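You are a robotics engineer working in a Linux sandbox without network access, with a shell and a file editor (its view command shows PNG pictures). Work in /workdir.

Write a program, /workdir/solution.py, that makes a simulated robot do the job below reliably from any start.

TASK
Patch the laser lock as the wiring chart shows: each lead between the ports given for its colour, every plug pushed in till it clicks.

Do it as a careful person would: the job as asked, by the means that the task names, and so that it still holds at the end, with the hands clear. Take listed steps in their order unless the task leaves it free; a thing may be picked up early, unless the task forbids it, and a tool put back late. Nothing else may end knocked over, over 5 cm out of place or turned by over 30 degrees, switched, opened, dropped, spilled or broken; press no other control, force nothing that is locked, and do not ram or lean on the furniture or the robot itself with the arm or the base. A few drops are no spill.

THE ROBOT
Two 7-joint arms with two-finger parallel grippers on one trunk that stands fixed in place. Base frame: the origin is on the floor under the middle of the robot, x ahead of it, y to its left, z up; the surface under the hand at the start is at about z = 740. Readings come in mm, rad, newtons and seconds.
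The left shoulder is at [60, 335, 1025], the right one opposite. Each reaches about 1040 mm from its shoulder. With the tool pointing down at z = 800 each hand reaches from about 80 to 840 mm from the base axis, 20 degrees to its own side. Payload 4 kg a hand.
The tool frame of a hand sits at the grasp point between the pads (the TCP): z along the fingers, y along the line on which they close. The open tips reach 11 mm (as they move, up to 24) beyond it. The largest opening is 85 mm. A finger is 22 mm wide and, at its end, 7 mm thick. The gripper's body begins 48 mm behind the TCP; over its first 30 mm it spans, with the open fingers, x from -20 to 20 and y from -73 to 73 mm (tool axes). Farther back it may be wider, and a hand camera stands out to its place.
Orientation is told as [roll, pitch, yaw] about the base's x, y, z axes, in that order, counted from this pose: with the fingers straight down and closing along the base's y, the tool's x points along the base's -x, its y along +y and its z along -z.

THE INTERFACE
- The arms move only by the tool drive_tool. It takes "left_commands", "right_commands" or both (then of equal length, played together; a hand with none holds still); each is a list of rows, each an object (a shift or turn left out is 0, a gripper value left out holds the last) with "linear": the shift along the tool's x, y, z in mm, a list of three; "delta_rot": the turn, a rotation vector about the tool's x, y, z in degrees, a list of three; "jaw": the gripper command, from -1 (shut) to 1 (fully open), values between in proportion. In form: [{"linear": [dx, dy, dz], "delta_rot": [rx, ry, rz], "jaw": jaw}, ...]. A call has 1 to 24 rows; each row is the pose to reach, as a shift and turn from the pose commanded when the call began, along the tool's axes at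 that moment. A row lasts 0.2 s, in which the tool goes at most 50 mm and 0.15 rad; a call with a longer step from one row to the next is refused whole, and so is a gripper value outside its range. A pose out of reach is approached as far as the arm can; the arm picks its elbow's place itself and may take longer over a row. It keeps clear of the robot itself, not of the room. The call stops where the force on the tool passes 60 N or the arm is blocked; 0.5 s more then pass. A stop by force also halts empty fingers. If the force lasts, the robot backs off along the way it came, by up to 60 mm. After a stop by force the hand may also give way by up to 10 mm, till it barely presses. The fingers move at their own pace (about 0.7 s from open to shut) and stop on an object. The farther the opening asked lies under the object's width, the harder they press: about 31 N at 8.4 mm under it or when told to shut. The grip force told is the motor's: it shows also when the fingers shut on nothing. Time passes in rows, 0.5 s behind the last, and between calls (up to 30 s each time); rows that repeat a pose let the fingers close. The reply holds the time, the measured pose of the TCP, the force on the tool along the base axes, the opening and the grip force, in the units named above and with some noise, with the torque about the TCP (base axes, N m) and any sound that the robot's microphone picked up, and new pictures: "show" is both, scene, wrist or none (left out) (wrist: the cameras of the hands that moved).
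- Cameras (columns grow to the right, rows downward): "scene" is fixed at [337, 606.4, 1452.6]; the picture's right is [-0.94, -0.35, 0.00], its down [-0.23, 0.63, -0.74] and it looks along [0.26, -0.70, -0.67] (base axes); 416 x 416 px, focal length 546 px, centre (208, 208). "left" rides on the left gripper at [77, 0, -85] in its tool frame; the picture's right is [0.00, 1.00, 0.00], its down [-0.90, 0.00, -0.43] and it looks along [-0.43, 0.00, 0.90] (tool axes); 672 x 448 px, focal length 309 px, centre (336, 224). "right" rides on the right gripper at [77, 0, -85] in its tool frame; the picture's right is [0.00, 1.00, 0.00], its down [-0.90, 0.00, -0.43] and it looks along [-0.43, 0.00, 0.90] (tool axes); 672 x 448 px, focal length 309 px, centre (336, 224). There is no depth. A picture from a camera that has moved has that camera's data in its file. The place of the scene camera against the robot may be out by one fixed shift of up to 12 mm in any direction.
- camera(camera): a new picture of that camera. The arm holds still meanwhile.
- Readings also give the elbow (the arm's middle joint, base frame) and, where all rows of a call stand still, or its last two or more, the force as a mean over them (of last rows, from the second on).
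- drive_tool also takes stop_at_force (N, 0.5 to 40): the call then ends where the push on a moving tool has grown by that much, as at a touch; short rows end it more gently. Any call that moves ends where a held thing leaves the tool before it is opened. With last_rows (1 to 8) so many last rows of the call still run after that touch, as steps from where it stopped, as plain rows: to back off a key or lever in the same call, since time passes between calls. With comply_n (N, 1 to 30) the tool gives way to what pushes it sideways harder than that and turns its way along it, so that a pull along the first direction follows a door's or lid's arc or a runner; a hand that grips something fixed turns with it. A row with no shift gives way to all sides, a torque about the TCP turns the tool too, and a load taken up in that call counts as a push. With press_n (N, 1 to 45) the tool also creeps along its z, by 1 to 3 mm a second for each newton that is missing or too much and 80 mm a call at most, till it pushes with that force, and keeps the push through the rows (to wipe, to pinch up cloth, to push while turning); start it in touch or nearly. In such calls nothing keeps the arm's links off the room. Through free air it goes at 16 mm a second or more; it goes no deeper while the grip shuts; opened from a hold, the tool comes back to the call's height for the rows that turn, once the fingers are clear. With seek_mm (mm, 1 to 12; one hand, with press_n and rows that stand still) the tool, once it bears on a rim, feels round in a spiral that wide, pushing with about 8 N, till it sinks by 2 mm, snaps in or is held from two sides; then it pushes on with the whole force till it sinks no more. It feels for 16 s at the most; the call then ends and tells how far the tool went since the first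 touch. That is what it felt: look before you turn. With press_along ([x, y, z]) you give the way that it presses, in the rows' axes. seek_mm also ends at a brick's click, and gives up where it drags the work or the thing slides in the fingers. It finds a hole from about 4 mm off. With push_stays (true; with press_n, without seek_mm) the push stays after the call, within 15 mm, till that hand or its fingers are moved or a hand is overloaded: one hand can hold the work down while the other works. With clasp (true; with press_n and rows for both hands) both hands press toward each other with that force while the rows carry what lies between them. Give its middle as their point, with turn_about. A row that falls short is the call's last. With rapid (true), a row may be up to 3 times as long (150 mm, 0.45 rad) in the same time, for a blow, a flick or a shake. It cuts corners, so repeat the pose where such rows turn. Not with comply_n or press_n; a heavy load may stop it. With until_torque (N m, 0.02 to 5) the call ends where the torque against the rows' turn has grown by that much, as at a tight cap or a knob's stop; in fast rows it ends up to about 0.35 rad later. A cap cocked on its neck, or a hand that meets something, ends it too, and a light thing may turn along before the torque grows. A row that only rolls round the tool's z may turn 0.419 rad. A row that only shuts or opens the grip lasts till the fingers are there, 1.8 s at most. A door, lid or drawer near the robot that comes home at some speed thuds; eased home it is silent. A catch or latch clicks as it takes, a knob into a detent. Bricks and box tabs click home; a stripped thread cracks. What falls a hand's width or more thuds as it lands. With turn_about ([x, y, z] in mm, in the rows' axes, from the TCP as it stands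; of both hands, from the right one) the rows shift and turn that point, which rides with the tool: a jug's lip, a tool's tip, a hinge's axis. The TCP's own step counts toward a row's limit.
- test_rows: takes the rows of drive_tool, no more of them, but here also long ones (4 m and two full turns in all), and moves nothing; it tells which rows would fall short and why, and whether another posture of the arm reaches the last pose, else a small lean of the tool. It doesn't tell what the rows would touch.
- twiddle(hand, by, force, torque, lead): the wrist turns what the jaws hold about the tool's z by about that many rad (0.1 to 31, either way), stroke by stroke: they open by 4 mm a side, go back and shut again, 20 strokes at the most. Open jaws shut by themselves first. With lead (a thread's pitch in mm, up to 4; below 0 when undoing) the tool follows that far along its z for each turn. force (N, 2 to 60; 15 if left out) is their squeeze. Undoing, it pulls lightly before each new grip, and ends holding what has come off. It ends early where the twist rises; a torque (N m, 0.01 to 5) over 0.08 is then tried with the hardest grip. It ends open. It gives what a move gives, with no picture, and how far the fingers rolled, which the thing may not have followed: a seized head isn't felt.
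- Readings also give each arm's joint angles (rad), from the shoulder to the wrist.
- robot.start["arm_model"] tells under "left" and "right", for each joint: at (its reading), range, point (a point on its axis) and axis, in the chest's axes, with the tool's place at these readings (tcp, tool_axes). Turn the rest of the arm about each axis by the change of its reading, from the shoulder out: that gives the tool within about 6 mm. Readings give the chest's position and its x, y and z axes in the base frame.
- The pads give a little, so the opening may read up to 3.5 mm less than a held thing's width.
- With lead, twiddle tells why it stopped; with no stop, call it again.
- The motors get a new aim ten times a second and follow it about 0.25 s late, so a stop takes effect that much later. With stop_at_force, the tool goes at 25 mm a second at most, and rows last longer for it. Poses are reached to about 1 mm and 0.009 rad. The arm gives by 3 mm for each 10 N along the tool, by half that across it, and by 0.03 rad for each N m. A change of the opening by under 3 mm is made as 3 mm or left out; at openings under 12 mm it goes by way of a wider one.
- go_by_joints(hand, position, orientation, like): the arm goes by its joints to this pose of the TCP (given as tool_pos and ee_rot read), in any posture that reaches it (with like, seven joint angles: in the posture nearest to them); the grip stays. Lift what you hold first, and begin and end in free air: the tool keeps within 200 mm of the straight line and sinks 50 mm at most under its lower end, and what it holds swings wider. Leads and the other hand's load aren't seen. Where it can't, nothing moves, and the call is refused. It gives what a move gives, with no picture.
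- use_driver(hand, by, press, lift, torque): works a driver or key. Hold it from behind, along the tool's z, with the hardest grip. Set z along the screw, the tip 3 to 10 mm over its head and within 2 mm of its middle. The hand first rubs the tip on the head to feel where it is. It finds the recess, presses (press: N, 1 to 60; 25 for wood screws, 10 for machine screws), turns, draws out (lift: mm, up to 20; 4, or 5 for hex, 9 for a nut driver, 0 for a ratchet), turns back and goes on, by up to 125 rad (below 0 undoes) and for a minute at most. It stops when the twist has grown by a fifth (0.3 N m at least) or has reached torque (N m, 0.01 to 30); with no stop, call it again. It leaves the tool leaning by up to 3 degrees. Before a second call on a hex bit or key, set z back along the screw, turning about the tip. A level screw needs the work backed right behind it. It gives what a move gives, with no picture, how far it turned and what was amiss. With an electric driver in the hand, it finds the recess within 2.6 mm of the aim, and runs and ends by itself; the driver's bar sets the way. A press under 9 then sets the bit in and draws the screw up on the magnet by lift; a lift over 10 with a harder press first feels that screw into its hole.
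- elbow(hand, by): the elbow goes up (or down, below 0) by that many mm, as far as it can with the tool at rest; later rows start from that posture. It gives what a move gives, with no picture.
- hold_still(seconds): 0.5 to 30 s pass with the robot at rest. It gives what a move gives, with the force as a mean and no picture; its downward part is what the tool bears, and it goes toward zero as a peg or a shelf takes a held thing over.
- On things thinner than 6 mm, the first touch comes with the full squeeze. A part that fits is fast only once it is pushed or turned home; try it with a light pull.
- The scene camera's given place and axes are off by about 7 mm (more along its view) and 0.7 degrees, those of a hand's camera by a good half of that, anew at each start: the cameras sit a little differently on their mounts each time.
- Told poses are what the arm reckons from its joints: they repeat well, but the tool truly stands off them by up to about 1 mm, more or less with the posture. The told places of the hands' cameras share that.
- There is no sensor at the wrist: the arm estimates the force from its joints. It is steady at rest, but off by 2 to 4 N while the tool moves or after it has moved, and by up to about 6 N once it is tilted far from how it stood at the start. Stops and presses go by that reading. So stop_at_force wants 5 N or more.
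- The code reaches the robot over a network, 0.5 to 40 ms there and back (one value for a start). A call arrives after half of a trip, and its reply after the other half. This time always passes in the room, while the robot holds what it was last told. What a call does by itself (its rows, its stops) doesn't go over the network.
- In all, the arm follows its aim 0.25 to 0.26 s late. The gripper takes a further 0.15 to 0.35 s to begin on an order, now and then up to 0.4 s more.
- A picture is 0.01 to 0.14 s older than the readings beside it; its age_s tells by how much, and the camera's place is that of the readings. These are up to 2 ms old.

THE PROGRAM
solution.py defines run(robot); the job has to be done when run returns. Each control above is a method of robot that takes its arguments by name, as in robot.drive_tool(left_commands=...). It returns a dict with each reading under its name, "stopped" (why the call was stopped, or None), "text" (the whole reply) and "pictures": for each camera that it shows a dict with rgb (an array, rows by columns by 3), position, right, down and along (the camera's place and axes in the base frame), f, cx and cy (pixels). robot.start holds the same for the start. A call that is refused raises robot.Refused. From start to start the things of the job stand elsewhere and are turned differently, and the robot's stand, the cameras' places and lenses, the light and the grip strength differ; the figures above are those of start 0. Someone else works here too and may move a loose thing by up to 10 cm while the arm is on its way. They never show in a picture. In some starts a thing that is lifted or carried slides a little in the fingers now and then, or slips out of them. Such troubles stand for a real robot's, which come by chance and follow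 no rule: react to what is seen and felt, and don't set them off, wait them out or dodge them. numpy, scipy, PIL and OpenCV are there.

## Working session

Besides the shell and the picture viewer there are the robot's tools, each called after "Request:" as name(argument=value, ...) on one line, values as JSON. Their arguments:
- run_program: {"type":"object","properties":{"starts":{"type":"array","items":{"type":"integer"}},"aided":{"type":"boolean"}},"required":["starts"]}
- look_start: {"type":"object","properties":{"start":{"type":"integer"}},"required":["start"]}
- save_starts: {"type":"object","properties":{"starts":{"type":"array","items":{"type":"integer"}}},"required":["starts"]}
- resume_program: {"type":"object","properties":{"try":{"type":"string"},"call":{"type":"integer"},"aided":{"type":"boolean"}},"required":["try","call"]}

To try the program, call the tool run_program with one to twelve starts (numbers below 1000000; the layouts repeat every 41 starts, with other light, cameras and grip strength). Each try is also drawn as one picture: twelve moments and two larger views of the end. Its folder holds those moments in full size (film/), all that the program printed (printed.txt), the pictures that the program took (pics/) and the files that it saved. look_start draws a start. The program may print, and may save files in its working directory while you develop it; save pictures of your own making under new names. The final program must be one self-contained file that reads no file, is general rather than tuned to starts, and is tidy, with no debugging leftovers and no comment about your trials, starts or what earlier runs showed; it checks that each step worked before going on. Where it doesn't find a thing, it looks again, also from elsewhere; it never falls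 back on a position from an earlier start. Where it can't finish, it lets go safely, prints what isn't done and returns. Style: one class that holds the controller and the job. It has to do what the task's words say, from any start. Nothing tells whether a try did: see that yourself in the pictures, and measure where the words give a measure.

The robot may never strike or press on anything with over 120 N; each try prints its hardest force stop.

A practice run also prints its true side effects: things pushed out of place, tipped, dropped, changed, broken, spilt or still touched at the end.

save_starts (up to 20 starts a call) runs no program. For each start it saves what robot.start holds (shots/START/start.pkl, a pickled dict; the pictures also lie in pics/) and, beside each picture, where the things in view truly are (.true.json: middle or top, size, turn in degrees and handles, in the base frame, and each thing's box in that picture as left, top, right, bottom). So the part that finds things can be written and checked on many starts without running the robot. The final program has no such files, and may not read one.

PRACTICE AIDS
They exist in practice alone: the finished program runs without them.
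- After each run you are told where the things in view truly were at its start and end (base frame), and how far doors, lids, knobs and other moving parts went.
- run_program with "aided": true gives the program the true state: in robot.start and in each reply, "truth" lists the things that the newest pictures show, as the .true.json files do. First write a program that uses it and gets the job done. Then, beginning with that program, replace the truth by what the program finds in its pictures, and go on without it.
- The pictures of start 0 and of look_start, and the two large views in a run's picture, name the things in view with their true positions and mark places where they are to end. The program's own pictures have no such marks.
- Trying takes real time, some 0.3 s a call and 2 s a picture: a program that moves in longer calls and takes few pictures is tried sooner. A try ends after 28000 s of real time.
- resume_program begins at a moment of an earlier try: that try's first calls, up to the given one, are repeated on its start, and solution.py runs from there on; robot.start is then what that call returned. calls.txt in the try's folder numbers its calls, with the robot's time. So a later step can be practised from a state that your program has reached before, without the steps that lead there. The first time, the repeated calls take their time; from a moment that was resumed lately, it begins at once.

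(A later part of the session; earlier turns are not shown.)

```bash
cd /workdir; wc -l src/main.py; sed -n 1,420p src/main.py
```

```text
1071 src/main.py
"""Patch the laser lock as its wiring chart shows.

Each hand calibrates its camera on the row of ports.  Then, plug by plug, a hand finds a loose plug,
takes it by its boot, measures how it sits in the fingers and pushes it into its port till it clicks.
Lengths are in mm, angles in degrees, places in the robot's base frame unless said otherwise.
"""
from itertools import product
from types import SimpleNamespace

import cv2
import numpy as np
from PIL import Image, ImageDraw, ImageFont
from scipy.ndimage import map_coordinates
from scipy.optimize import least_squares
from scipy.spatial.transform import Rotation

TABLE = 740.0
UP = np.array([0.0, 0.0, 1.0])
COLOURS = ("red", "green", "blue", "yellow")

# The lock: its ports from left to right, and its solid parts as (front, back, |side| from, |side| to, height).
PORT_NAMES = ("RAMP SYNC", "RAMP OUT", "DETECTOR OUT", "SERVO ERROR", "SERVO SWEEP",
              "SERVO FAST", "SERVO SLOW", "CURRENT MOD", "PIEZO IN", "PIEZO MON")
PORT_PITCH, PORT_HEIGHT, HOLE_RADIUS = 46.0, 42.0, 3.0
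LOCK_PARTS = ((3, 160, -238, 238, 100), (3, 10, -253, 253, 100), (-26, 5, 236, 251, 90), (-26, 5, -251, -236, 90))

# The chart leans back behind the lock; it is looked for in a plane so far behind the ports and so high.
CHART_DISTANCE, CHART_HEIGHT, CHART_LEAN = 270.0, 158.0, 28.0

# A plug, measured along its axis from its middle; sections are (from, radius, to, radius, coloured).
PLUG_RADIUS, PLUG_REAR, BOOT_REAR, BOOT_FRONT, KNURL_FRONT, PIN_TIP = 6.5, -21.0, -12.7, 4.0, 16.0, 24.0
PLUG_SECTIONS = ((-45, 2.0, PLUG_REAR, 2.0, True), (PLUG_REAR, 3.55, BOOT_REAR, 3.55, True),
                 (BOOT_REAR, 5.1, -11.2, 6.45, True), (-11.2, 6.45, BOOT_FRONT, 6.45, True),
                 (BOOT_FRONT, PLUG_RADIUS, KNURL_FRONT, PLUG_RADIUS, False))

# The robot.  Gripper layers are (tool z, half size in x, half size in y) at the working opening.
SIDE = {"left": 1, "right": -1}
TOOL_DOWN = np.diag([-1.0, 1.0, -1.0])
FULL_OPENING, OPENING, FINGER_TIP, PAD_HALF = 85.0, 23.0, 24.0, 11.0
GRIPPER_LAYERS = ((24, 11, 19), (10, 11, 20), (-2, 11, 26), (-14, 13, 27), (-28, 20, 43), (-48, 20, 55),
                  (-69, 20, 66), (-80, 38, 66), (-110, 45, 60))
FINGER_OUTLINE = np.array([(19, 9, -55), (11, 9, 26), (12, 21, 26), (14, 30, -2), (19, 50, -25), (19, 72, -55)], float)
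ELBOW_OUT = [-0.8, 0.8, -1.6, 1.7, 0.8, 1.5, 2.2]
TRAVEL_HEIGHT, CARRY_HEIGHT = TABLE + 150, TABLE + 78
GRIP_TILT, GRIP_PLACE, HARDEST_PUSH = 10.0, -6.0, 45.0
BEHIND_BOOT = BOOT_REAR - KNURL_FRONT - PAD_HALF

# Where loose plugs are looked for from, as (distance before the ports, offset to the left).
LOOKOUTS = ((60, 0), (170, 0), (40, 200), (40, -200), (-30, 330), (-30, -330), (160, 250), (160, -250))
ROUNDS = 32
STRIPS = np.arange(-36.0, 37.0)
UNDER_FINGERS = np.abs(STRIPS) < 20


class Setback(Exception):
    """A step did not work out; the job goes on from a fresh look."""


# ---------------------------------------------------------------------------------------- geometry

def frame(yaw, pitch=0.0):
    """Axes (ahead, left, up) of something that heads along yaw with its nose up by pitch."""
    return Rotation.from_euler("ZY", [yaw, -pitch], degrees=True).as_matrix()


def tool_frame(yaw=0.0, tilt=0.0):
    """Axes of a tool that points down, leans ahead by tilt and has its camera behind."""
    return frame(yaw, tilt) @ TOOL_DOWN


def heading(axes):
    return float(np.degrees(np.arctan2(axes[1, 0], axes[0, 0])))


def elevation(axes):
    return float(np.degrees(np.arcsin(axes[2, 0])))


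def turn_between(axes, other):
    """The rotation vector, in the first axes, that turns them into the other ones."""
    return Rotation.from_matrix(axes.T @ other).as_rotvec(degrees=True)


def port_places(panel):
    """The ten ports of a panel (x, y, z, yaw), from left to right."""
    return panel[:3] + np.outer(PORT_PITCH * (4.5 - np.arange(10)), frame(panel[3])[:, 1])


def gripper_hull():
    """Points all round the gripper and its camera, in the tool's frame."""
    line = np.linspace(-1, 1, 13)
    square = np.array([p for k in line for p in ((k, -1), (k, 1), (-1, k), (1, k))])
    depths, half_x, half_y = np.array(GRIPPER_LAYERS[::-1], float).T
    rings = [np.c_[square * [np.interp(z, depths, half_x), np.interp(z, depths, half_y)], np.full(len(square), z)]
             for z in np.arange(FINGER_TIP, depths[0], -6.0)]
    return np.vstack(rings + [np.c_[square * [22, 25] + [77, 0], np.full(len(square), -72.0)]])


GRIPPER_HULL = gripper_hull()


# ---------------------------------------------------------------------------------------- cameras

def mounted(view, mount):
    """The view with its camera's place corrected by a shift and a turn."""
    view.origin = view.told_origin + view.told_axes @ mount[:3]
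    view.axes = view.told_axes @ Rotation.from_rotvec(mount[3:]).as_matrix()
    return view


def project(view, points):
    local = (points - view.origin) @ view.axes
    return local[..., :2] / np.maximum(local[..., 2:], 1.0) * view.f + view.centre


def on_plane(view, pixels, point, normal):
    """Where the rays through these pixels meet a plane."""
    flat = (pixels - view.centre) / view.f
    rays = np.concatenate([flat, np.ones_like(flat[..., :1])], -1) @ view.axes.T
    return view.origin + rays * ((point - view.origin) @ normal / (rays @ normal))[..., None]


def sample(image, pixels, outside=0.0):
    return map_coordinates(image, [pixels[..., 1], pixels[..., 0]], order=1, cval=outside)


def colour_maps(rgb):
    """The strength of each lead colour in every pixel, the masks of where it is pure, and the mask of metal."""
    r, g, b = np.moveaxis(cv2.GaussianBlur(rgb.astype(np.float32), (0, 0), 0.6), 2, 0)
    peak = np.maximum(np.maximum(r, g), b) + 6
    strength = {"red": r - np.maximum(g, b), "green": g - np.maximum(r, b),
                "blue": b - np.maximum(r, g), "yellow": np.minimum(r, g) - b}
    # Yellow bleaches in highlights, so less is asked of bright pixels.
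    least = {"red": 0.42 * peak, "green": 0.33 * peak - 2, "blue": 0.22 * peak,
             "yellow": np.interp(peak, (0, 185, 235), (0, 78, 48))}
    # Red and yellow are told from copper and orange by their hue, and a mask ends where its colour has fallen to half.
    hue = {"red": g - b < 0.26 * (r - b), "yellow": r - g < 0.31 * (r - b)}
    masks = {c: ((strength[c] > np.maximum(least[c], 0.56 * cv2.dilate(strength[c], np.ones((5, 5))))) & hue.get(c, True))
             .astype(np.float32) for c in COLOURS}
    tint = peak - 6 - np.minimum(np.minimum(r, g), b)
    return strength, masks, ((g - r < 0.08 * peak) & (tint < 0.36 * peak)).astype(np.float32)


def make_view(picture, mount):
    u, _, vt = np.linalg.svd(np.stack([picture["right"], picture["down"], picture["along"]], 1))
    view = SimpleNamespace(rgb=picture["rgb"], f=picture["f"], centre=np.array([picture["cx"], picture["cy"]], float),
                           told_origin=np.array(picture["position"], float), told_axes=u @ vt)
    view.strength, masks, view.metal = colour_maps(view.rgb)
    # Where a cord of another colour lies across a plug, the plug is taken to go on under it.
    bridge = cv2.getStructuringElement(cv2.MORPH_ELLIPSE, (int(9 * view.f / max(view.told_origin[2] - TABLE, 100)) | 1,) * 2)
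    view.foreign = {c: cv2.dilate(np.maximum.reduce([masks[k] for k in COLOURS if k != c]), np.ones((3, 3))) for c in COLOURS}
    view.masks = {c: np.maximum(masks[c], view.foreign[c] * cv2.morphologyEx(masks[c], cv2.MORPH_CLOSE, bridge))
                  for c in COLOURS}
    view.spots = dark_spots(view.rgb)
    view.sight = np.ones(view.rgb.shape[:2], np.float32)
    return mounted(view, mount)


def hide(view, corners):
    """Mark what lies behind the convex body with these corners as out of sight."""
    pixels = np.clip(project(view, corners), -30000, 30000).astype(np.int32)
    cv2.fillConvexPoly(view.sight, cv2.convexHull(pixels), 0)


# ---------------------------------------------------------------------------------------- ports

def dark_spots(rgb):
    """Centres and areas of the small, round, dark blobs of a picture."""
    grey = cv2.GaussianBlur(cv2.cvtColor(rgb, cv2.COLOR_RGB2GRAY).astype(np.float32), (0, 0), 0.6)
    found = []
    for level in (8, 12, 17, 23, 30, 38, 47, 57, 68):
        _, _, stats, centres = cv2.connectedComponentsWithStats((grey < level).astype(np.uint8))
        w, h, area = stats[1:, 2:].T
        keep = (area >= 4) & (area < 400) & (area > 0.55 * w * h) & (w < 2.8 * h) & (h < 2.8 * w)
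        found += [(*c, a) for c, a in zip(centres[1:][keep], area[keep])]
    found, spots = np.array(found).reshape(-1, 3), []
    while len(found):
        near = np.linalg.norm(found[:, :2] - found[0, :2], axis=1) < 1.5
        spots.append(found[near].mean(0))
        found = found[~near]
    return np.array(spots).reshape(-1, 3)


def hole_sized(view, places):
    """Which of the view's spots have the size of a port's hole, were they at these places."""
    sight = places - view.origin
    depth = np.maximum(sight @ view.axes[:, 2], 1.0)
    expected = np.pi * (HOLE_RADIUS * view.f) ** 2 * np.abs(sight[..., 0]) / depth ** 3
    return (view.spots[:, 2] > 0.25 * expected) & (view.spots[:, 2] < 2.0 * expected)


def match_holes(view, panel, gate):
    """The ports whose holes show within gate mm of where they are expected, and their pixels."""
    ports, pixels = [], []
    for port, place in enumerate(port_places(panel)):
        spots = view.spots[hole_sized(view, place), :2]
        miss = np.linalg.norm(spots - project(view, place), axis=1) * np.linalg.norm(place - view.origin) / view.f
        if len(spots) and miss.min() < gate:
            ports.append(port)
            pixels.append(spots[miss.argmin()])
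    return ports, np.array(pixels).reshape(-1, 2)


def plugs_shown(view, panel, plugged):
    """How many of the plugged ports (a port's plug's colour for each) show a boot of their colour."""
    boots = project(view, port_places(panel) - (KNURL_FRONT - GRIP_PLACE) * frame(panel[3])[:, 0])
    return sum(sample(view.masks[colour], boots)[port] > 0.5 for port, colour in plugged.items())


def find_port_row(view, height, plugged):
    """The panel whose ports show in the view at this height, both end holes among them, or None."""
    places = on_plane(view, view.spots[:, :2], height * UP, UP)
    places = places[hole_sized(view, places) & (places[:, 0] > view.origin[0])]
    best, best_score = None, 7.0
    for left in places:
        for right in places:
            span = left - right
            stretch = abs(np.linalg.norm(span) / (9 * PORT_PITCH) - 1)
            if stretch < 0.06 and span[1] > 2 * abs(span[0]):
                panel = np.r_[(left + right) / 2, np.degrees(np.arctan2(-span[0], span[1]))]
                ends = np.linspace(left, right, len(PORT_NAMES))
                miss = np.linalg.norm(ends[:, None] - places, axis=2).min(1)
                score = sum(miss < 4) + plugs_shown(view, panel, plugged) - 0.01 * np.minimum(miss, 4).sum()
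                if score > best_score:
                    best, best_score = panel, score
    return best


def adjust(views, panel, mount):
    """Fit the panel's pose and the camera's mount to the holes in several views; also tells how many fitted."""
    state = np.r_[panel, mount]
    doubt = np.array([3.0, 3.0, 4.0, 0.008, 0.008, 0.008])
    for gate in (18.0, 9.0, 4.0, 2.0):
        matches = [match_holes(mounted(view, state[4:]), state[:4], gate) for view in views]

        def residuals(x):
            errors = [(project(mounted(view, x[4:]), port_places(x)[ports]) - pixels).ravel() / 0.5
                      for view, (ports, pixels) in zip(views, matches)]
            return np.concatenate(errors + [x[4:] / doubt, [x[2] - TABLE - PORT_HEIGHT]])

        state = least_squares(residuals, state, loss="soft_l1", x_scale=np.r_[1, 1, 1, 0.2, doubt / 3]).x
    return state[:4], state[4:], [len(ports) for ports, _ in matches]


# ---------------------------------------------------------------------------------------- chart

def lettering(name):
    """A picture of a name in bold capitals, dark on light, with a margin."""
    image = Image.new("L", (700, 120))
    ImageDraw.Draw(image).text((30, 20), name, 255, ImageFont.load_default(60), stroke_width=1.5)
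    left, top, right, bottom = image.getbbox()
    return 1 - np.asarray(image.crop((left - 10, top - 8, right + 10, bottom + 8)), np.float32) / 255


def flat_chart(view, panel):
    """The picture of the chart's plane as seen square on, one pixel to the mm."""
    middle = np.r_[panel[:2], TABLE + CHART_HEIGHT] + CHART_DISTANCE * frame(panel[3])[:, 0]
    _, left, up = frame(panel[3], -CHART_LEAN).T
    across, down = np.meshgrid(np.arange(-450.0, 450.0), np.arange(-220.0, 180.0))
    pixels = project(view, middle - across[..., None] * left - down[..., None] * up)
    return cv2.remap(view.rgb, pixels.astype(np.float32), None, cv2.INTER_CUBIC)


def find_tag(mask):
    """The middle, size and slant of the largest lying rectangle in a colour's mask, or None."""
    solid = cv2.morphologyEx(mask, cv2.MORPH_CLOSE, np.ones((9, 9))).astype(np.uint8)
    tags = []
    for outline in cv2.findContours(solid, cv2.RETR_EXTERNAL, cv2.CHAIN_APPROX_NONE)[0]:
        middle, (w, h), slant = cv2.minAreaRect(outline)
        if w < h:
            w, h, slant = h, w, slant - 90
        slant = (slant + 90) % 180 - 90
        if 55 < w < 130 and 20 < h < 55 and abs(slant) < 15 and cv2.contourArea(outline) > 0.7 * w * h:
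            tags.append((middle, w, h, slant))
    return max(tags, key=lambda tag: tag[1] * tag[2], default=None)


def name_scores(flat, tag, side):
    """How well each port's name matches what stands to the left (-1) or right (1) of a tag."""
    middle, w, h, slant = tag
    grey = cv2.cvtColor(flat, cv2.COLOR_RGB2GRAY).astype(np.float32)
    level = cv2.warpAffine(grey, cv2.getRotationMatrix2D(middle, slant, 1), grey.shape[::-1])
    strip = cv2.getRectSubPix(level, (200, 36), (middle[0] + side * (w / 2 + 100), middle[1]))
    strip = (strip / np.maximum(cv2.morphologyEx(strip, cv2.MORPH_CLOSE, np.ones((1, 17))), 1))[:, ::side].copy()
    scores = []
    for name in PORT_NAMES:
        word, fits = lettering(name)[:, ::side], [0.0]
        for width in range(90, 186, 2):
            height = round(width * word.shape[0] / word.shape[1])
            if 15 < height < 34:
                template = cv2.GaussianBlur(cv2.resize(word, (width, height), interpolation=cv2.INTER_AREA), (0, 0), 0.8)
                fits.append(cv2.matchTemplate(strip[:, :width + 14], template, cv2.TM_CCOEFF_NORMED).max())
        scores.append(max(fits))
    return scores


def read_wiring(view, panel):
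    """The two ports that the chart names for each colour, or None if it can't be read with certainty."""
    flat = flat_chart(view, panel)
    masks = colour_maps(flat)[1]
    tags = [find_tag(masks[colour]) for colour in COLOURS]
    if not all(tags):
        return None
    scores = np.array([name_scores(flat, tag, side) for tag in tags for side in (-1, 1)])
    ports = scores.argmax(1)
    second, best = np.sort(scores)[:, -2:].T
    if best.min() < 0.55 or (best - second).min() < 0.03 or len(set(ports)) < len(ports):
        return None
    return dict(zip(COLOURS, ports.reshape(-1, 2).tolist()))


# ---------------------------------------------------------------------------------------- plugs

def probes(along, across, radius):
    """Points (along, across, toward the camera) on the near side of a cylinder, or beside it."""
    return np.array([(t, v, np.sqrt(max(radius ** 2 - v * v, 0.0))) for t in along for v in across])


PROBES = {"boot": probes((-10, -6, -2, 1), (-4.3, 0, 4.3), PLUG_RADIUS),
          "relief": probes((-19, -16), (-1.5, 1.5), 3.5),
          "knurl": probes((7, 10, 13), (-3.5, 0, 3.5), PLUG_RADIUS),
          "flank": probes((-10, -4, 2), (-9.5, 9.5), 0),
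          "neck": probes((-31, -28, -25), (-4.7, 4.7), 0)}


def likeness(view, colour, centres, directions):
    """How well plugs of this colour at these centres and directions would explain the view (up to 1)."""
    side = np.cross(directions, view.origin - centres)
    side /= np.linalg.norm(side, axis=-1, keepdims=True)
    basis = np.stack([np.broadcast_to(directions, side.shape), side, np.cross(side, directions)], -2)
    pixels = {part: project(view, centres[..., None, :] + points @ basis) for part, points in PROBES.items()}
    own = {part: sample(view.masks[colour], uv, float(part == "neck")).mean(-1) for part, uv in pixels.items()}
    metal = sample(np.maximum(view.metal, 0.5 * view.foreign[colour]) * view.sight, pixels["knurl"]).mean(-1)
    return (0.5 * own["boot"] + 0.2 * own["relief"] + 0.3 * metal
            - 0.5 * own["knurl"] - 0.3 * own["flank"] - 0.6 * own["neck"])


def draw_plug(view, centre, axes, corner, size):
    """The share of each pixel in a window of the view that the plug's coloured parts cover."""
    fine = 4
    canvas = np.zeros((size[1] * fine, size[0] * fine), np.uint8)
    turns = np.linspace(0, 2 * np.pi, 20, endpoint=False)
    circle = np.outer(np.cos(turns), axes[:, 1]) + np.outer(np.sin(turns), axes[:, 2])
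    abreast = (view.origin - centre) @ axes[:, 0]
    for t0, r0, t1, r1, coloured in sorted(PLUG_SECTIONS, key=lambda s: -max(s[0] - abreast, abreast - s[2])):
        rims = centre + np.r_[t0 * axes[:, 0] + r0 * circle, t1 * axes[:, 0] + r1 * circle]
        outline = np.round(((project(view, rims) - corner + 0.5) * fine - 0.5) * 16).astype(np.int32)
        cv2.fillConvexPoly(canvas, cv2.convexHull(outline), 255 * coloured, cv2.LINE_8, 4)
    return cv2.resize(canvas, tuple(size), interpolation=cv2.INTER_AREA).astype(np.float32) / 255


def coverage(view, colour, corner, size):
    """The share of each pixel in a window of the view that has this colour."""
    middle = tuple(corner + (size - 1) / 2)
    mask = cv2.morphologyEx(cv2.getRectSubPix(view.masks[colour], tuple(size), middle), cv2.MORPH_CLOSE, np.ones((3, 3)))
    strength = cv2.getRectSubPix(view.strength[colour], tuple(size), middle)
    small, large = np.ones((3, 3), np.uint8), np.ones((5, 5), np.uint8)
    near = cv2.dilate(mask, small)
    outside = cv2.blur(strength * (1 - near), (7, 7)) / np.maximum(cv2.blur(1 - near, (7, 7)), 1e-3)
    share = (strength - outside) / np.maximum(cv2.dilate(strength * mask, large) - outside, 5.0)
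    return np.maximum(np.clip(share, 0, 1) * near, cv2.erode(mask, large))


def fit_plug(views, plug, doubt):
    """Refine a plug on its outline in the views; doubt is (along, across, up, yaw, pitch)."""
    windows = []
    for view in views:
        rear, front = project(view, plug.centre + np.outer((-32, 14), plug.axes[:, 0]))
        margin = 14 * view.f / np.linalg.norm(plug.centre - view.origin)
        corner = np.floor(np.minimum(rear, front) - margin).astype(int)
        size = np.clip(np.ceil(np.maximum(rear, front) + margin).astype(int) - corner, 8, 300)
        pixels = np.stack(np.meshgrid(*map(np.arange, size)), -1) + corner
        used = ((pixels - rear) @ (front - rear) > 0) * (1 - sample(view.foreign[plug.colour], pixels))
        windows.append((view, corner, size, coverage(view, plug.colour, corner, size), used.astype(np.float32)))

    def pose(x):
        return plug.centre + plug.axes @ x[:3], plug.axes @ frame(x[3], x[4])

    def misfit(x, blur):
        errors = [(draw_plug(view, *pose(x), corner, size) - seen) * used for view, corner, size, seen, used in windows]
        return np.concatenate([cv2.GaussianBlur(error, (0, 0), blur).ravel() for error in errors])

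    x, weight = np.zeros(5), 1 / np.square(doubt)
    for blur in (3, 3, 3, 3, 2, 2, 1.5, 1, 1, 1, 1):
        slopes = np.array([(misfit(x + d, blur) - misfit(x - d, blur)) / (2 * d.sum())
                           for d in np.diag([0.4, 0.4, 0.4, 1.5, 1.5])], float)
        x -= np.linalg.solve(slopes @ slopes.T + np.diag(weight), slopes @ misfit(x, blur) + weight * x)
    centre, axes = pose(x)
    return make_plug(plug.colour, centre, axes, max(likeness(v, plug.colour, centre, axes[:, 0]) for v in views))


def make_plug(colour, centre, axes, score=0.0):
    return SimpleNamespace(colour=colour, centre=centre, axes=axes, score=float(score))


def find_plugs(view, colour):
    """The plugs of this colour that lie on the table in the view, the clearest first."""
    mask = view.masks[colour] * view.sight
    rows, columns = np.nonzero(cv2.blur(mask, (5, 5)) > 0.6)
    places = on_plane(view, np.c_[columns, rows].astype(float), (TABLE + PLUG_RADIUS) * UP, UP)
    sight = places - view.origin
    places = places[(sight @ view.axes[:, 2] > 0) & (np.linalg.norm(sight, axis=1) < 600)]
    places = np.unique(np.round(places / [2, 2, 0.5]), axis=0) * [2, 2, 0.5]
    yaws = np.arange(-180.0, 180.0, 12.0)
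    directions = np.array([frame(yaw)[:, 0] for yaw in yaws])
    places = places[sample(mask, project(view, places[:, None] + 3.5 * directions[::3])).mean(1) > 0.6]
    centres = places[:, None] + 5 * directions
    scores = likeness(view, colour, centres, directions)
    plugs = []
    for _ in range(4):
        if not scores.size or scores.max() < 0.55:
            break
        i, j = np.unravel_index(scores.argmax(), scores.shape)
        plug = fit_plug([view], make_plug(colour, centres[i, j], frame(yaws[j])), (5, 5, 0.7, 15, 2))
        if plug.score > 0.66 and all(np.linalg.norm(plug.centre - p.centre) > 11 for p in plugs):
            plugs.append(plug)
        scores[np.linalg.norm(places - places[i], axis=1) < 11] = 0
        scores[np.linalg.norm(places - places[i] + 14 * directions[j], axis=1) < 8] = 0
    return sorted(plugs, key=lambda p: -p.score)
```

```bash
cd /workdir; sed -n 420,760p src/main.py
```

```text
def obstacles(view, plug):
    """The mask of all cords and plugs in the view but this plug and the nearest stretch of its cord."""
    mask = np.maximum(view.masks[plug.colour], view.metal)
    body = [(plug.centre + along * plug.axes[:, 0], PLUG_RADIUS + 2.5) for along in (PIN_TIP, BOOT_REAR)]
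    lead = body + [(place, 5.0) for place, _ in trace_cord(view, plug)]
    for (start, _), (end, radius) in zip(lead, lead[1:]):
        ends = project(view, np.array([start, end])).round().astype(int).tolist()
        cv2.line(mask, *ends, 0, int(np.clip(2 * radius * view.f / ((end - view.origin) @ view.axes[:, 2]), 1, 99)))
    return np.maximum(view.foreign[plug.colour], mask) * view.sight


def clutter(view, mask, place, yaw):
    """The share of each strip beside a place on the table (at the offsets STRIPS) that a mask covers."""
    spots = np.stack(np.broadcast_arrays(np.arange(-15.0, 16.0, 2), STRIPS[:, None], 0), -1)
    return sample(mask, project(view, np.r_[place[:2], TABLE + PLUG_RADIUS] + spots @ frame(yaw).T)).mean(1)


def plug_clutter(view, mask, plug):
    return clutter(view, mask, plug.centre + GRIP_PLACE * plug.axes[:, 0], heading(plug.axes))


def plausible(view, plug):
    """Whether a plug shows clearly, or else dimly but with a cord behind it."""
    return plug.score > 0.85 or (plug.score > 0.5 and len(trace_cord(view, plug)) > 2)


def nose_covered(view, plug):
    """Whether a cord of another colour lies across the plug's front, so that lifting the plug would scoop it up."""
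    nose = np.array([(t, v, 0) for t in np.arange(BOOT_FRONT, PIN_TIP + 3) for v in (-4, 0, 4)])
    return sample(view.foreign[plug.colour], project(view, plug.centre + nose @ plug.axes.T)).mean() > 0.08


def trace_cord(view, plug):
    """Places along a plug's cord, 10 mm apart, each with the heading that leads back to the plug."""
    place, yaw, path = np.r_[(plug.centre + PLUG_REAR * plug.axes[:, 0])[:2], TABLE + 3], heading(plug.axes), []
    evidence = np.maximum(cv2.blur(view.masks[plug.colour], (3, 3)), 0.4 * view.foreign[plug.colour]) * view.sight
    turns = np.arange(-36.0, 37.0, 3)
    while len(path) < 14:
        ways = np.array([frame(yaw + turn)[:, 0] for turn in turns])
        fit = sample(evidence, project(view, place - ways[:, None] * np.arange(6.0, 19.0, 2)[:, None])).mean(1)
        best = np.argmax(fit - 0.002 * np.abs(turns))
        if fit[best] < 0.3:
            break
        place, yaw = place - 10 * ways[best], yaw + turns[best]
        path.append((place, yaw))
    return path


# ---------------------------------------------------------------------------------------- the job

class Patcher:
    """Drives the two arms through the job."""

    def __init__(self, robot):
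        self.robot = robot
        self.now = robot.start
        self.hand = None
        self.commanded = {}
        self.mounts = {hand: np.zeros(6) for hand in SIDE}
        self.panels = {}
        self.wiring = {}
        self.filled = set()
        self.tried = []
        self.tugged = []
        self.prepared = False

    # ------------------------------------------------------------------ moving

    @property
    def tcp(self):
        return np.array(self.now[f"{self.hand}_tool_pos"], float)

    @property
    def tool(self):
        return Rotation.from_euler("xyz", self.now[f"{self.hand}_ee_rot"]).as_matrix() @ TOOL_DOWN

    @property
    def force(self):
        return np.array(self.now.get(f"{self.hand}_mean force", self.now[f"{self.hand}_contact_force"]), float)

    @property
    def width(self):
        return self.now[f"{self.hand}_width"]

    @property
    def panel(self):
        return self.panels[self.hand]

    def drive(self, shift=(0, 0, 0), turn=(0, 0, 0), opening=None, step=40.0, rest=0, **options):
        """Shift (base axes) and turn (tool axes) the working hand, then rest; False if it was stopped."""
        tcp, tool = self.commanded[self.hand]
        linear, turn = tool.T @ shift, np.asarray(turn, float)
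        count = int(max(1, min(np.ceil(np.linalg.norm(shift) / step), 24 - rest), np.ceil(np.linalg.norm(turn) / 8)))
        jaw = {} if opening is None else {"jaw": float(np.clip(2 * opening / FULL_OPENING - 1, -1, 1))}
        rows = [{"linear": (linear * share).tolist(), "delta_rot": (turn * share).tolist(), **jaw}
                for share in np.minimum(np.arange(1, count + rest + 1) / count, 1)]
        self.now = self.robot.drive_tool(**{f"{self.hand}_commands": rows}, **options)
        self.commanded[self.hand] = tcp + shift, tool @ Rotation.from_rotvec(turn, degrees=True).as_matrix()
        if self.now["stopped"]:
            self.trust_readings()
        return not self.now["stopped"]

    def trust_readings(self, share=1.0):
        """Draw the pose that is taken as commanded toward the measured one."""
        tcp, tool = self.commanded.get(self.hand, (self.tcp, self.tool))
        turn = Rotation.from_rotvec(share * turn_between(tool, self.tool), degrees=True)
        self.commanded[self.hand] = tcp + share * (self.tcp - tcp), tool @ turn.as_matrix()

    def move(self, tcp, tool=None, within=3.0, **options):
        """Take the working hand to a pose in a straight line; False if it did not get there."""
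        tool = self.commanded[self.hand][1] if tool is None else tool
        for _ in range(3):
            old_tcp, old_tool = self.commanded[self.hand]
            turn = turn_between(old_tool, tool)
            share = min(1.0, 150 / max(np.linalg.norm(turn), 1e-6))
            if not self.drive(share * (tcp - old_tcp), share * turn, **options):
                return False
            miss, twist = np.linalg.norm(tcp - self.tcp), np.linalg.norm(turn_between(self.tool, tool))
            arrived = miss < 3 and twist < 2
            self.trust_readings(0.3 if arrived else 1.0)
            if arrived and miss < within:
                break
        return arrived

    def reach(self, tcp, tool=None, **options):
        if not self.move(tcp, tool, **options):
            raise Setback("the hand did not get where it was sent")

    def set_opening(self, opening):
        self.drive(opening=opening, rest=2)

    def rise(self):
        """Lift the hand straight up till it is above everything on the table."""
        if self.tcp[2] < TRAVEL_HEIGHT - 5:
            self.move(np.r_[self.tcp[:2], TRAVEL_HEIGHT], step=25)

    def travel(self, tcp, tool, opening=OPENING):
        """Take the empty hand to a pose above the table's things and let it settle there."""
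        self.rise()
        self.reach(np.r_[tcp[:2], max(tcp[2], TRAVEL_HEIGHT)], tool, opening=opening, rest=2)
        if tcp[2] < TRAVEL_HEIGHT:
            self.reach(tcp, tool, step=25, rest=2)

    def park(self):
        """Take the working hand to its own side, high up and with the elbow out."""
        self.rise()
        place = [450.0, 400.0 * SIDE[self.hand], TABLE + 290]
        try:
            self.now = self.robot.go_by_joints(hand=self.hand, position=place, orientation=[0, 0, 0], like=ELBOW_OUT)
            self.trust_readings()
        except self.robot.Refused:
            self.move(np.array(place), tool_frame())

    def use(self, hand):
        if self.hand not in (None, hand):
            self.park()
        self.hand = hand

    # ------------------------------------------------------------------ looking

    def solids(self):
        """The lock's parts and the seated plugs, as boxes in the panel's frame that stand on the table."""
        sides = [PORT_PITCH * (4.5 - port) for port in self.filled]
        return np.array([*LOCK_PARTS, *((-38, 0, y - 7, y + 7, PORT_HEIGHT + 7) for y in sides)], float)

    def look(self):
        """A picture from the working hand, with what the fingers and the lock hide marked as out of sight."""
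        view = make_view(self.robot.camera(camera=self.hand)["pictures"][self.hand], self.mounts[self.hand])
        for side in (1, -1):
            finger = (FINGER_OUTLINE + [0, (self.width - OPENING) / 2, 0]) * [1, side, 1]
            hide(view, self.tcp + finger @ self.tool.T)
        if self.hand in self.panels:
            for index, (x0, x1, y0, y1, top) in enumerate(self.solids()):
                bottom = 0 if index < len(LOCK_PARTS) else PORT_HEIGHT - 7
                box = np.array([(x, y, z) for x in (x0, x1) for y in (y0, y1) for z in (bottom, top)])
                hide(view, np.r_[self.panel[:2], TABLE] + box @ frame(self.panel[3]).T)
        return view

    def before_panel(self, distance, y, height):
        """The place at this y of the base and this height that is so far in front of the ports."""
        x, middle, _, yaw = self.panel
        return np.array([x - distance - (y - middle) * np.tan(np.radians(yaw)), y, TABLE + height])

    def find_panel(self):
        """The panel as a single picture shows it, or None if its ports show from nowhere."""
        height = self.panel[2] if self.prepared else TABLE + PORT_HEIGHT
        self.rise()
        for x, y, z in ((400, 0, 240), (420, -90, 220), (420, 90, 220), (470, 0, 200), (370, 0, 280)):
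            if self.move(np.array([x, y, TABLE + z]), tool_frame(0, 35), opening=FULL_OPENING, rest=3):
                panel = find_port_row(self.look(), height, self.plugged)
                if panel is not None:
                    return panel
        return None

    def ports_shown(self, view):
        """How many ports show, open or plugged, where they are expected."""
        return len(match_holes(view, self.panel, 4.0)[0]) + plugs_shown(view, self.panel, self.plugged)

    def follow_panel(self):
        """Find the lock again, since it can slide or be moved."""
        panel = self.find_panel()
        if panel is not None and np.linalg.norm(port_places(panel) - port_places(self.panel), axis=1).max() > 3:
            shift = panel - self.panel
            self.panels = {hand: old + shift for hand, old in self.panels.items()}

    def calibrate(self, panel):
        """Measure the panel as the working hand finds it, and how that hand's camera sits on its mount."""
        self.panels[self.hand] = panel
        y, views = np.clip(panel[1] + 60 * SIDE[self.hand], -80, 80), []
        for distance, height, yaw, tilt in ((110, 160, 0, 35), (70, 90, 28, 22), (70, 90, -28, 22),
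                                            (60, 65, 0, GRIP_TILT), (40, 150, 0, 5)):
            if self.move(self.before_panel(distance, y, height), tool_frame(yaw, tilt), opening=FULL_OPENING, rest=4,
                         **({"stop_at_force": 15} if views else {})):
                views.append(self.look())
        panel, mount, counts = adjust(views, panel, np.zeros(6))
        if sum(count >= 3 for count in counts) < 4:
            raise Setback("the ports did not show well enough to measure them")
        self.panels[self.hand], self.mounts[self.hand] = panel, mount

    def read_chart(self):
        for distance, offset, height in ((30, 0, 260), (0, 60, 240), (0, -60, 240), (70, 0, 230), (-40, 0, 270)):
            place = self.before_panel(distance, np.clip(self.panel[1] + offset, -90, 90), height)
            self.move(place, tool_frame(0, 65), opening=FULL_OPENING, rest=3)
            self.wiring = read_wiring(self.look(), self.panel) or {}
            if self.wiring:
                return
        raise Setback("the wiring chart could not be read")

    @property
    def wired(self):
        """The colour that the chart gives for each port."""
        return {port: colour for colour, pair in self.wiring.items() for port in pair}

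    @property
    def plugged(self):
        return {port: self.wired[port] for port in self.filled}

    def open_ports(self, colour):
        return [port for port in self.wiring[colour] if port not in self.filled]

    def survey(self):
        """The loose plugs that are still wanted, looking from one place after another till a promising one shows."""
        plugs = []
        for distance, offset in LOOKOUTS:
            if offset:
                self.use("left" if offset > 0 else "right")
            try:
                self.travel(self.before_panel(distance, self.panel[1] + offset, 270), tool_frame())
            except Setback:
                continue
            view = self.look()
            for colour in filter(self.open_ports, self.wiring):
                for plug in find_plugs(view, colour):
                    if all(np.linalg.norm(p.centre - plug.centre) > 11 for p in plugs if p.colour == colour):
                        plug.clutter = plug_clutter(view, obstacles(view, plug), plug)[UNDER_FINGERS].mean()
                        plugs.append(plug)
            if any(self.failures(plug) < (3 if plug.score > 0.75 else 1) for plug in plugs):
                break
        return plugs

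    # ------------------------------------------------------------------ planning

    def clearance(self, tcp, tool):
        """How far the gripper in this pose keeps from the lock and the seated plugs."""
        points = (tcp + GRIPPER_HULL @ tool.T - np.r_[self.panel[:2], TABLE]) @ frame(self.panel[3])
        boxes = self.solids()[:, None]
        gaps = np.stack([np.maximum(boxes[..., 0] - points[:, 0], points[:, 0] - boxes[..., 1]),
                         np.maximum(boxes[..., 2] - points[:, 1], points[:, 1] - boxes[..., 3]),
                         points[:, 2] - boxes[..., 4]])
        return float(np.linalg.norm(np.maximum(gaps, 0), axis=0).min())

    def grip_pose(self, plug):
        """The pose in which the pads stand either side of the boot, their tips just above the table.

        Close to the lock the hand leans back further and stands a little askew.
        """
        yaw = heading(plug.axes)
        for tilt, skew in ((GRIP_TILT, 0), (18, 0), (18, -12 * np.sign(yaw))):
            tool = tool_frame(yaw + skew, tilt)
            tcp = plug.centre + GRIP_PLACE * frame(yaw)[:, 0] - tool @ [1.0, 0.0, 19.5]
            tcp[2] = TABLE + 0.6 - (tool @ [PAD_HALF, 0, FINGER_TIP])[2]
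            if self.clearance(tcp, tool) > 4:
                break
        return tcp, tool

    def failures(self, plug):
        """How many tries at a plug in this place have come to nothing."""
        return sum(p.colour == plug.colour and np.linalg.norm(p.centre - plug.centre) < 20 for p in self.tried)

    def overhang(self, port, place):
        """How surely (0 to 1) the cord that hangs from this port lies over this place."""
        x, y, _ = (place - port_places(self.panel)[port]) @ frame(self.panel[3])
        return np.clip((25 - abs(y)) / 12, 0, 1) if -190 < x < 0 else 0.0

    def strain(self, hand, tcp, tool):
        """How awkward a pose is for an arm: 0 when it is easy, over 1 when it is about out of reach."""
        wrist = tcp - 250 * tool[:, 2] - np.array([60, 335 * SIDE[hand], 1025])
        stretch = np.linalg.norm(wrist)
        twist = SIDE[hand] * (np.degrees(np.arctan2(wrist[1], wrist[0])) - heading(tool @ TOOL_DOWN))
        return max(0.0, (290 - stretch) / 40, (stretch - 640) / 70, (twist - 20) / 35, (-twist - 130) / 40)

    def choose(self, plugs):
        """The plug to take next, its port and the hand for it."""
        options = []
        places = port_places(self.panel)
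        for plug in plugs:
            ports = sorted(self.open_ports(plug.colour))
            others = [p for p in plugs if p is not plug]
            partner = max((p for p in others if p.colour == plug.colour), key=lambda p: p.score, default=None)
            tcp, tool = self.grip_pose(plug)
            cost = 8 * plug.clutter + 8 * (1 - plug.score) + 2 * self.failures(plug) + 0.5 * len(ports)
            if partner is None or len(ports) == 1:
                port = min(ports, key=lambda k: np.linalg.norm(places[k] - plug.centre))
            else:
                # The left plug takes the left port, and goes first unless it would cross its partner.
                side = 1 if plug.centre[1] > partner.centre[1] else -1
                port = ports[0] if side > 0 else ports[1]
                cost += float(side * (places[port][1] - partner.centre[1]) < 30)
            cost += 5 * sum(self.overhang(port, other.centre) for other in others)
            for hand in SIDE:
                strain = max(self.strain(hand, tcp, tool),
                             self.strain(hand, places[port] + [-32, 0, 20], tool_frame(0, GRIP_TILT)))
                options.append((cost + 6 * strain ** 2 + 0.4 * (hand != self.hand) - SIDE[hand] * plug.centre[1] / 300,
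                                plug, port, hand))
        return min(options, key=lambda option: option[0])[1:]

    def choose_pinch(self, view, mask, plug):
        """The pose for pinching a lead at its plug's front or on its cord, clear of others and not tried before."""
        options = []
        for index, (place, yaw) in enumerate([(plug.centre + 8 * plug.axes[:, 0], heading(plug.axes)), *trace_cord(view, plug)]):
            yaw, play = (yaw + 90) % 180 - 90, 7.0 if index else 3.0
            cover = clutter(view, mask, place, yaw)
            cost = (0.005 * index + 0.02 * sum(self.overhang(port, place) for port in self.filled)
                    + 0.1 * sum(np.linalg.norm((place - old)[:2]) < 15 for old in self.tugged))
            for aside, skew in play * np.array([(0, 0), (1, 0), (-1, 0), (0, 3.5), (0, -3.5)]):
                tcp, tool = np.r_[(place + aside * frame(yaw)[:, 1])[:2], TABLE + FINGER_TIP], tool_frame(yaw + skew)
                if self.clearance(tcp, tool) > 5:
                    options.append((cost + cover[np.abs(STRIPS - aside) < 20].mean() + 0.001 * abs(aside) + 0.0005 * abs(skew)
                                    + self.strain(self.hand, tcp, tool) ** 2, tcp, tool))
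```

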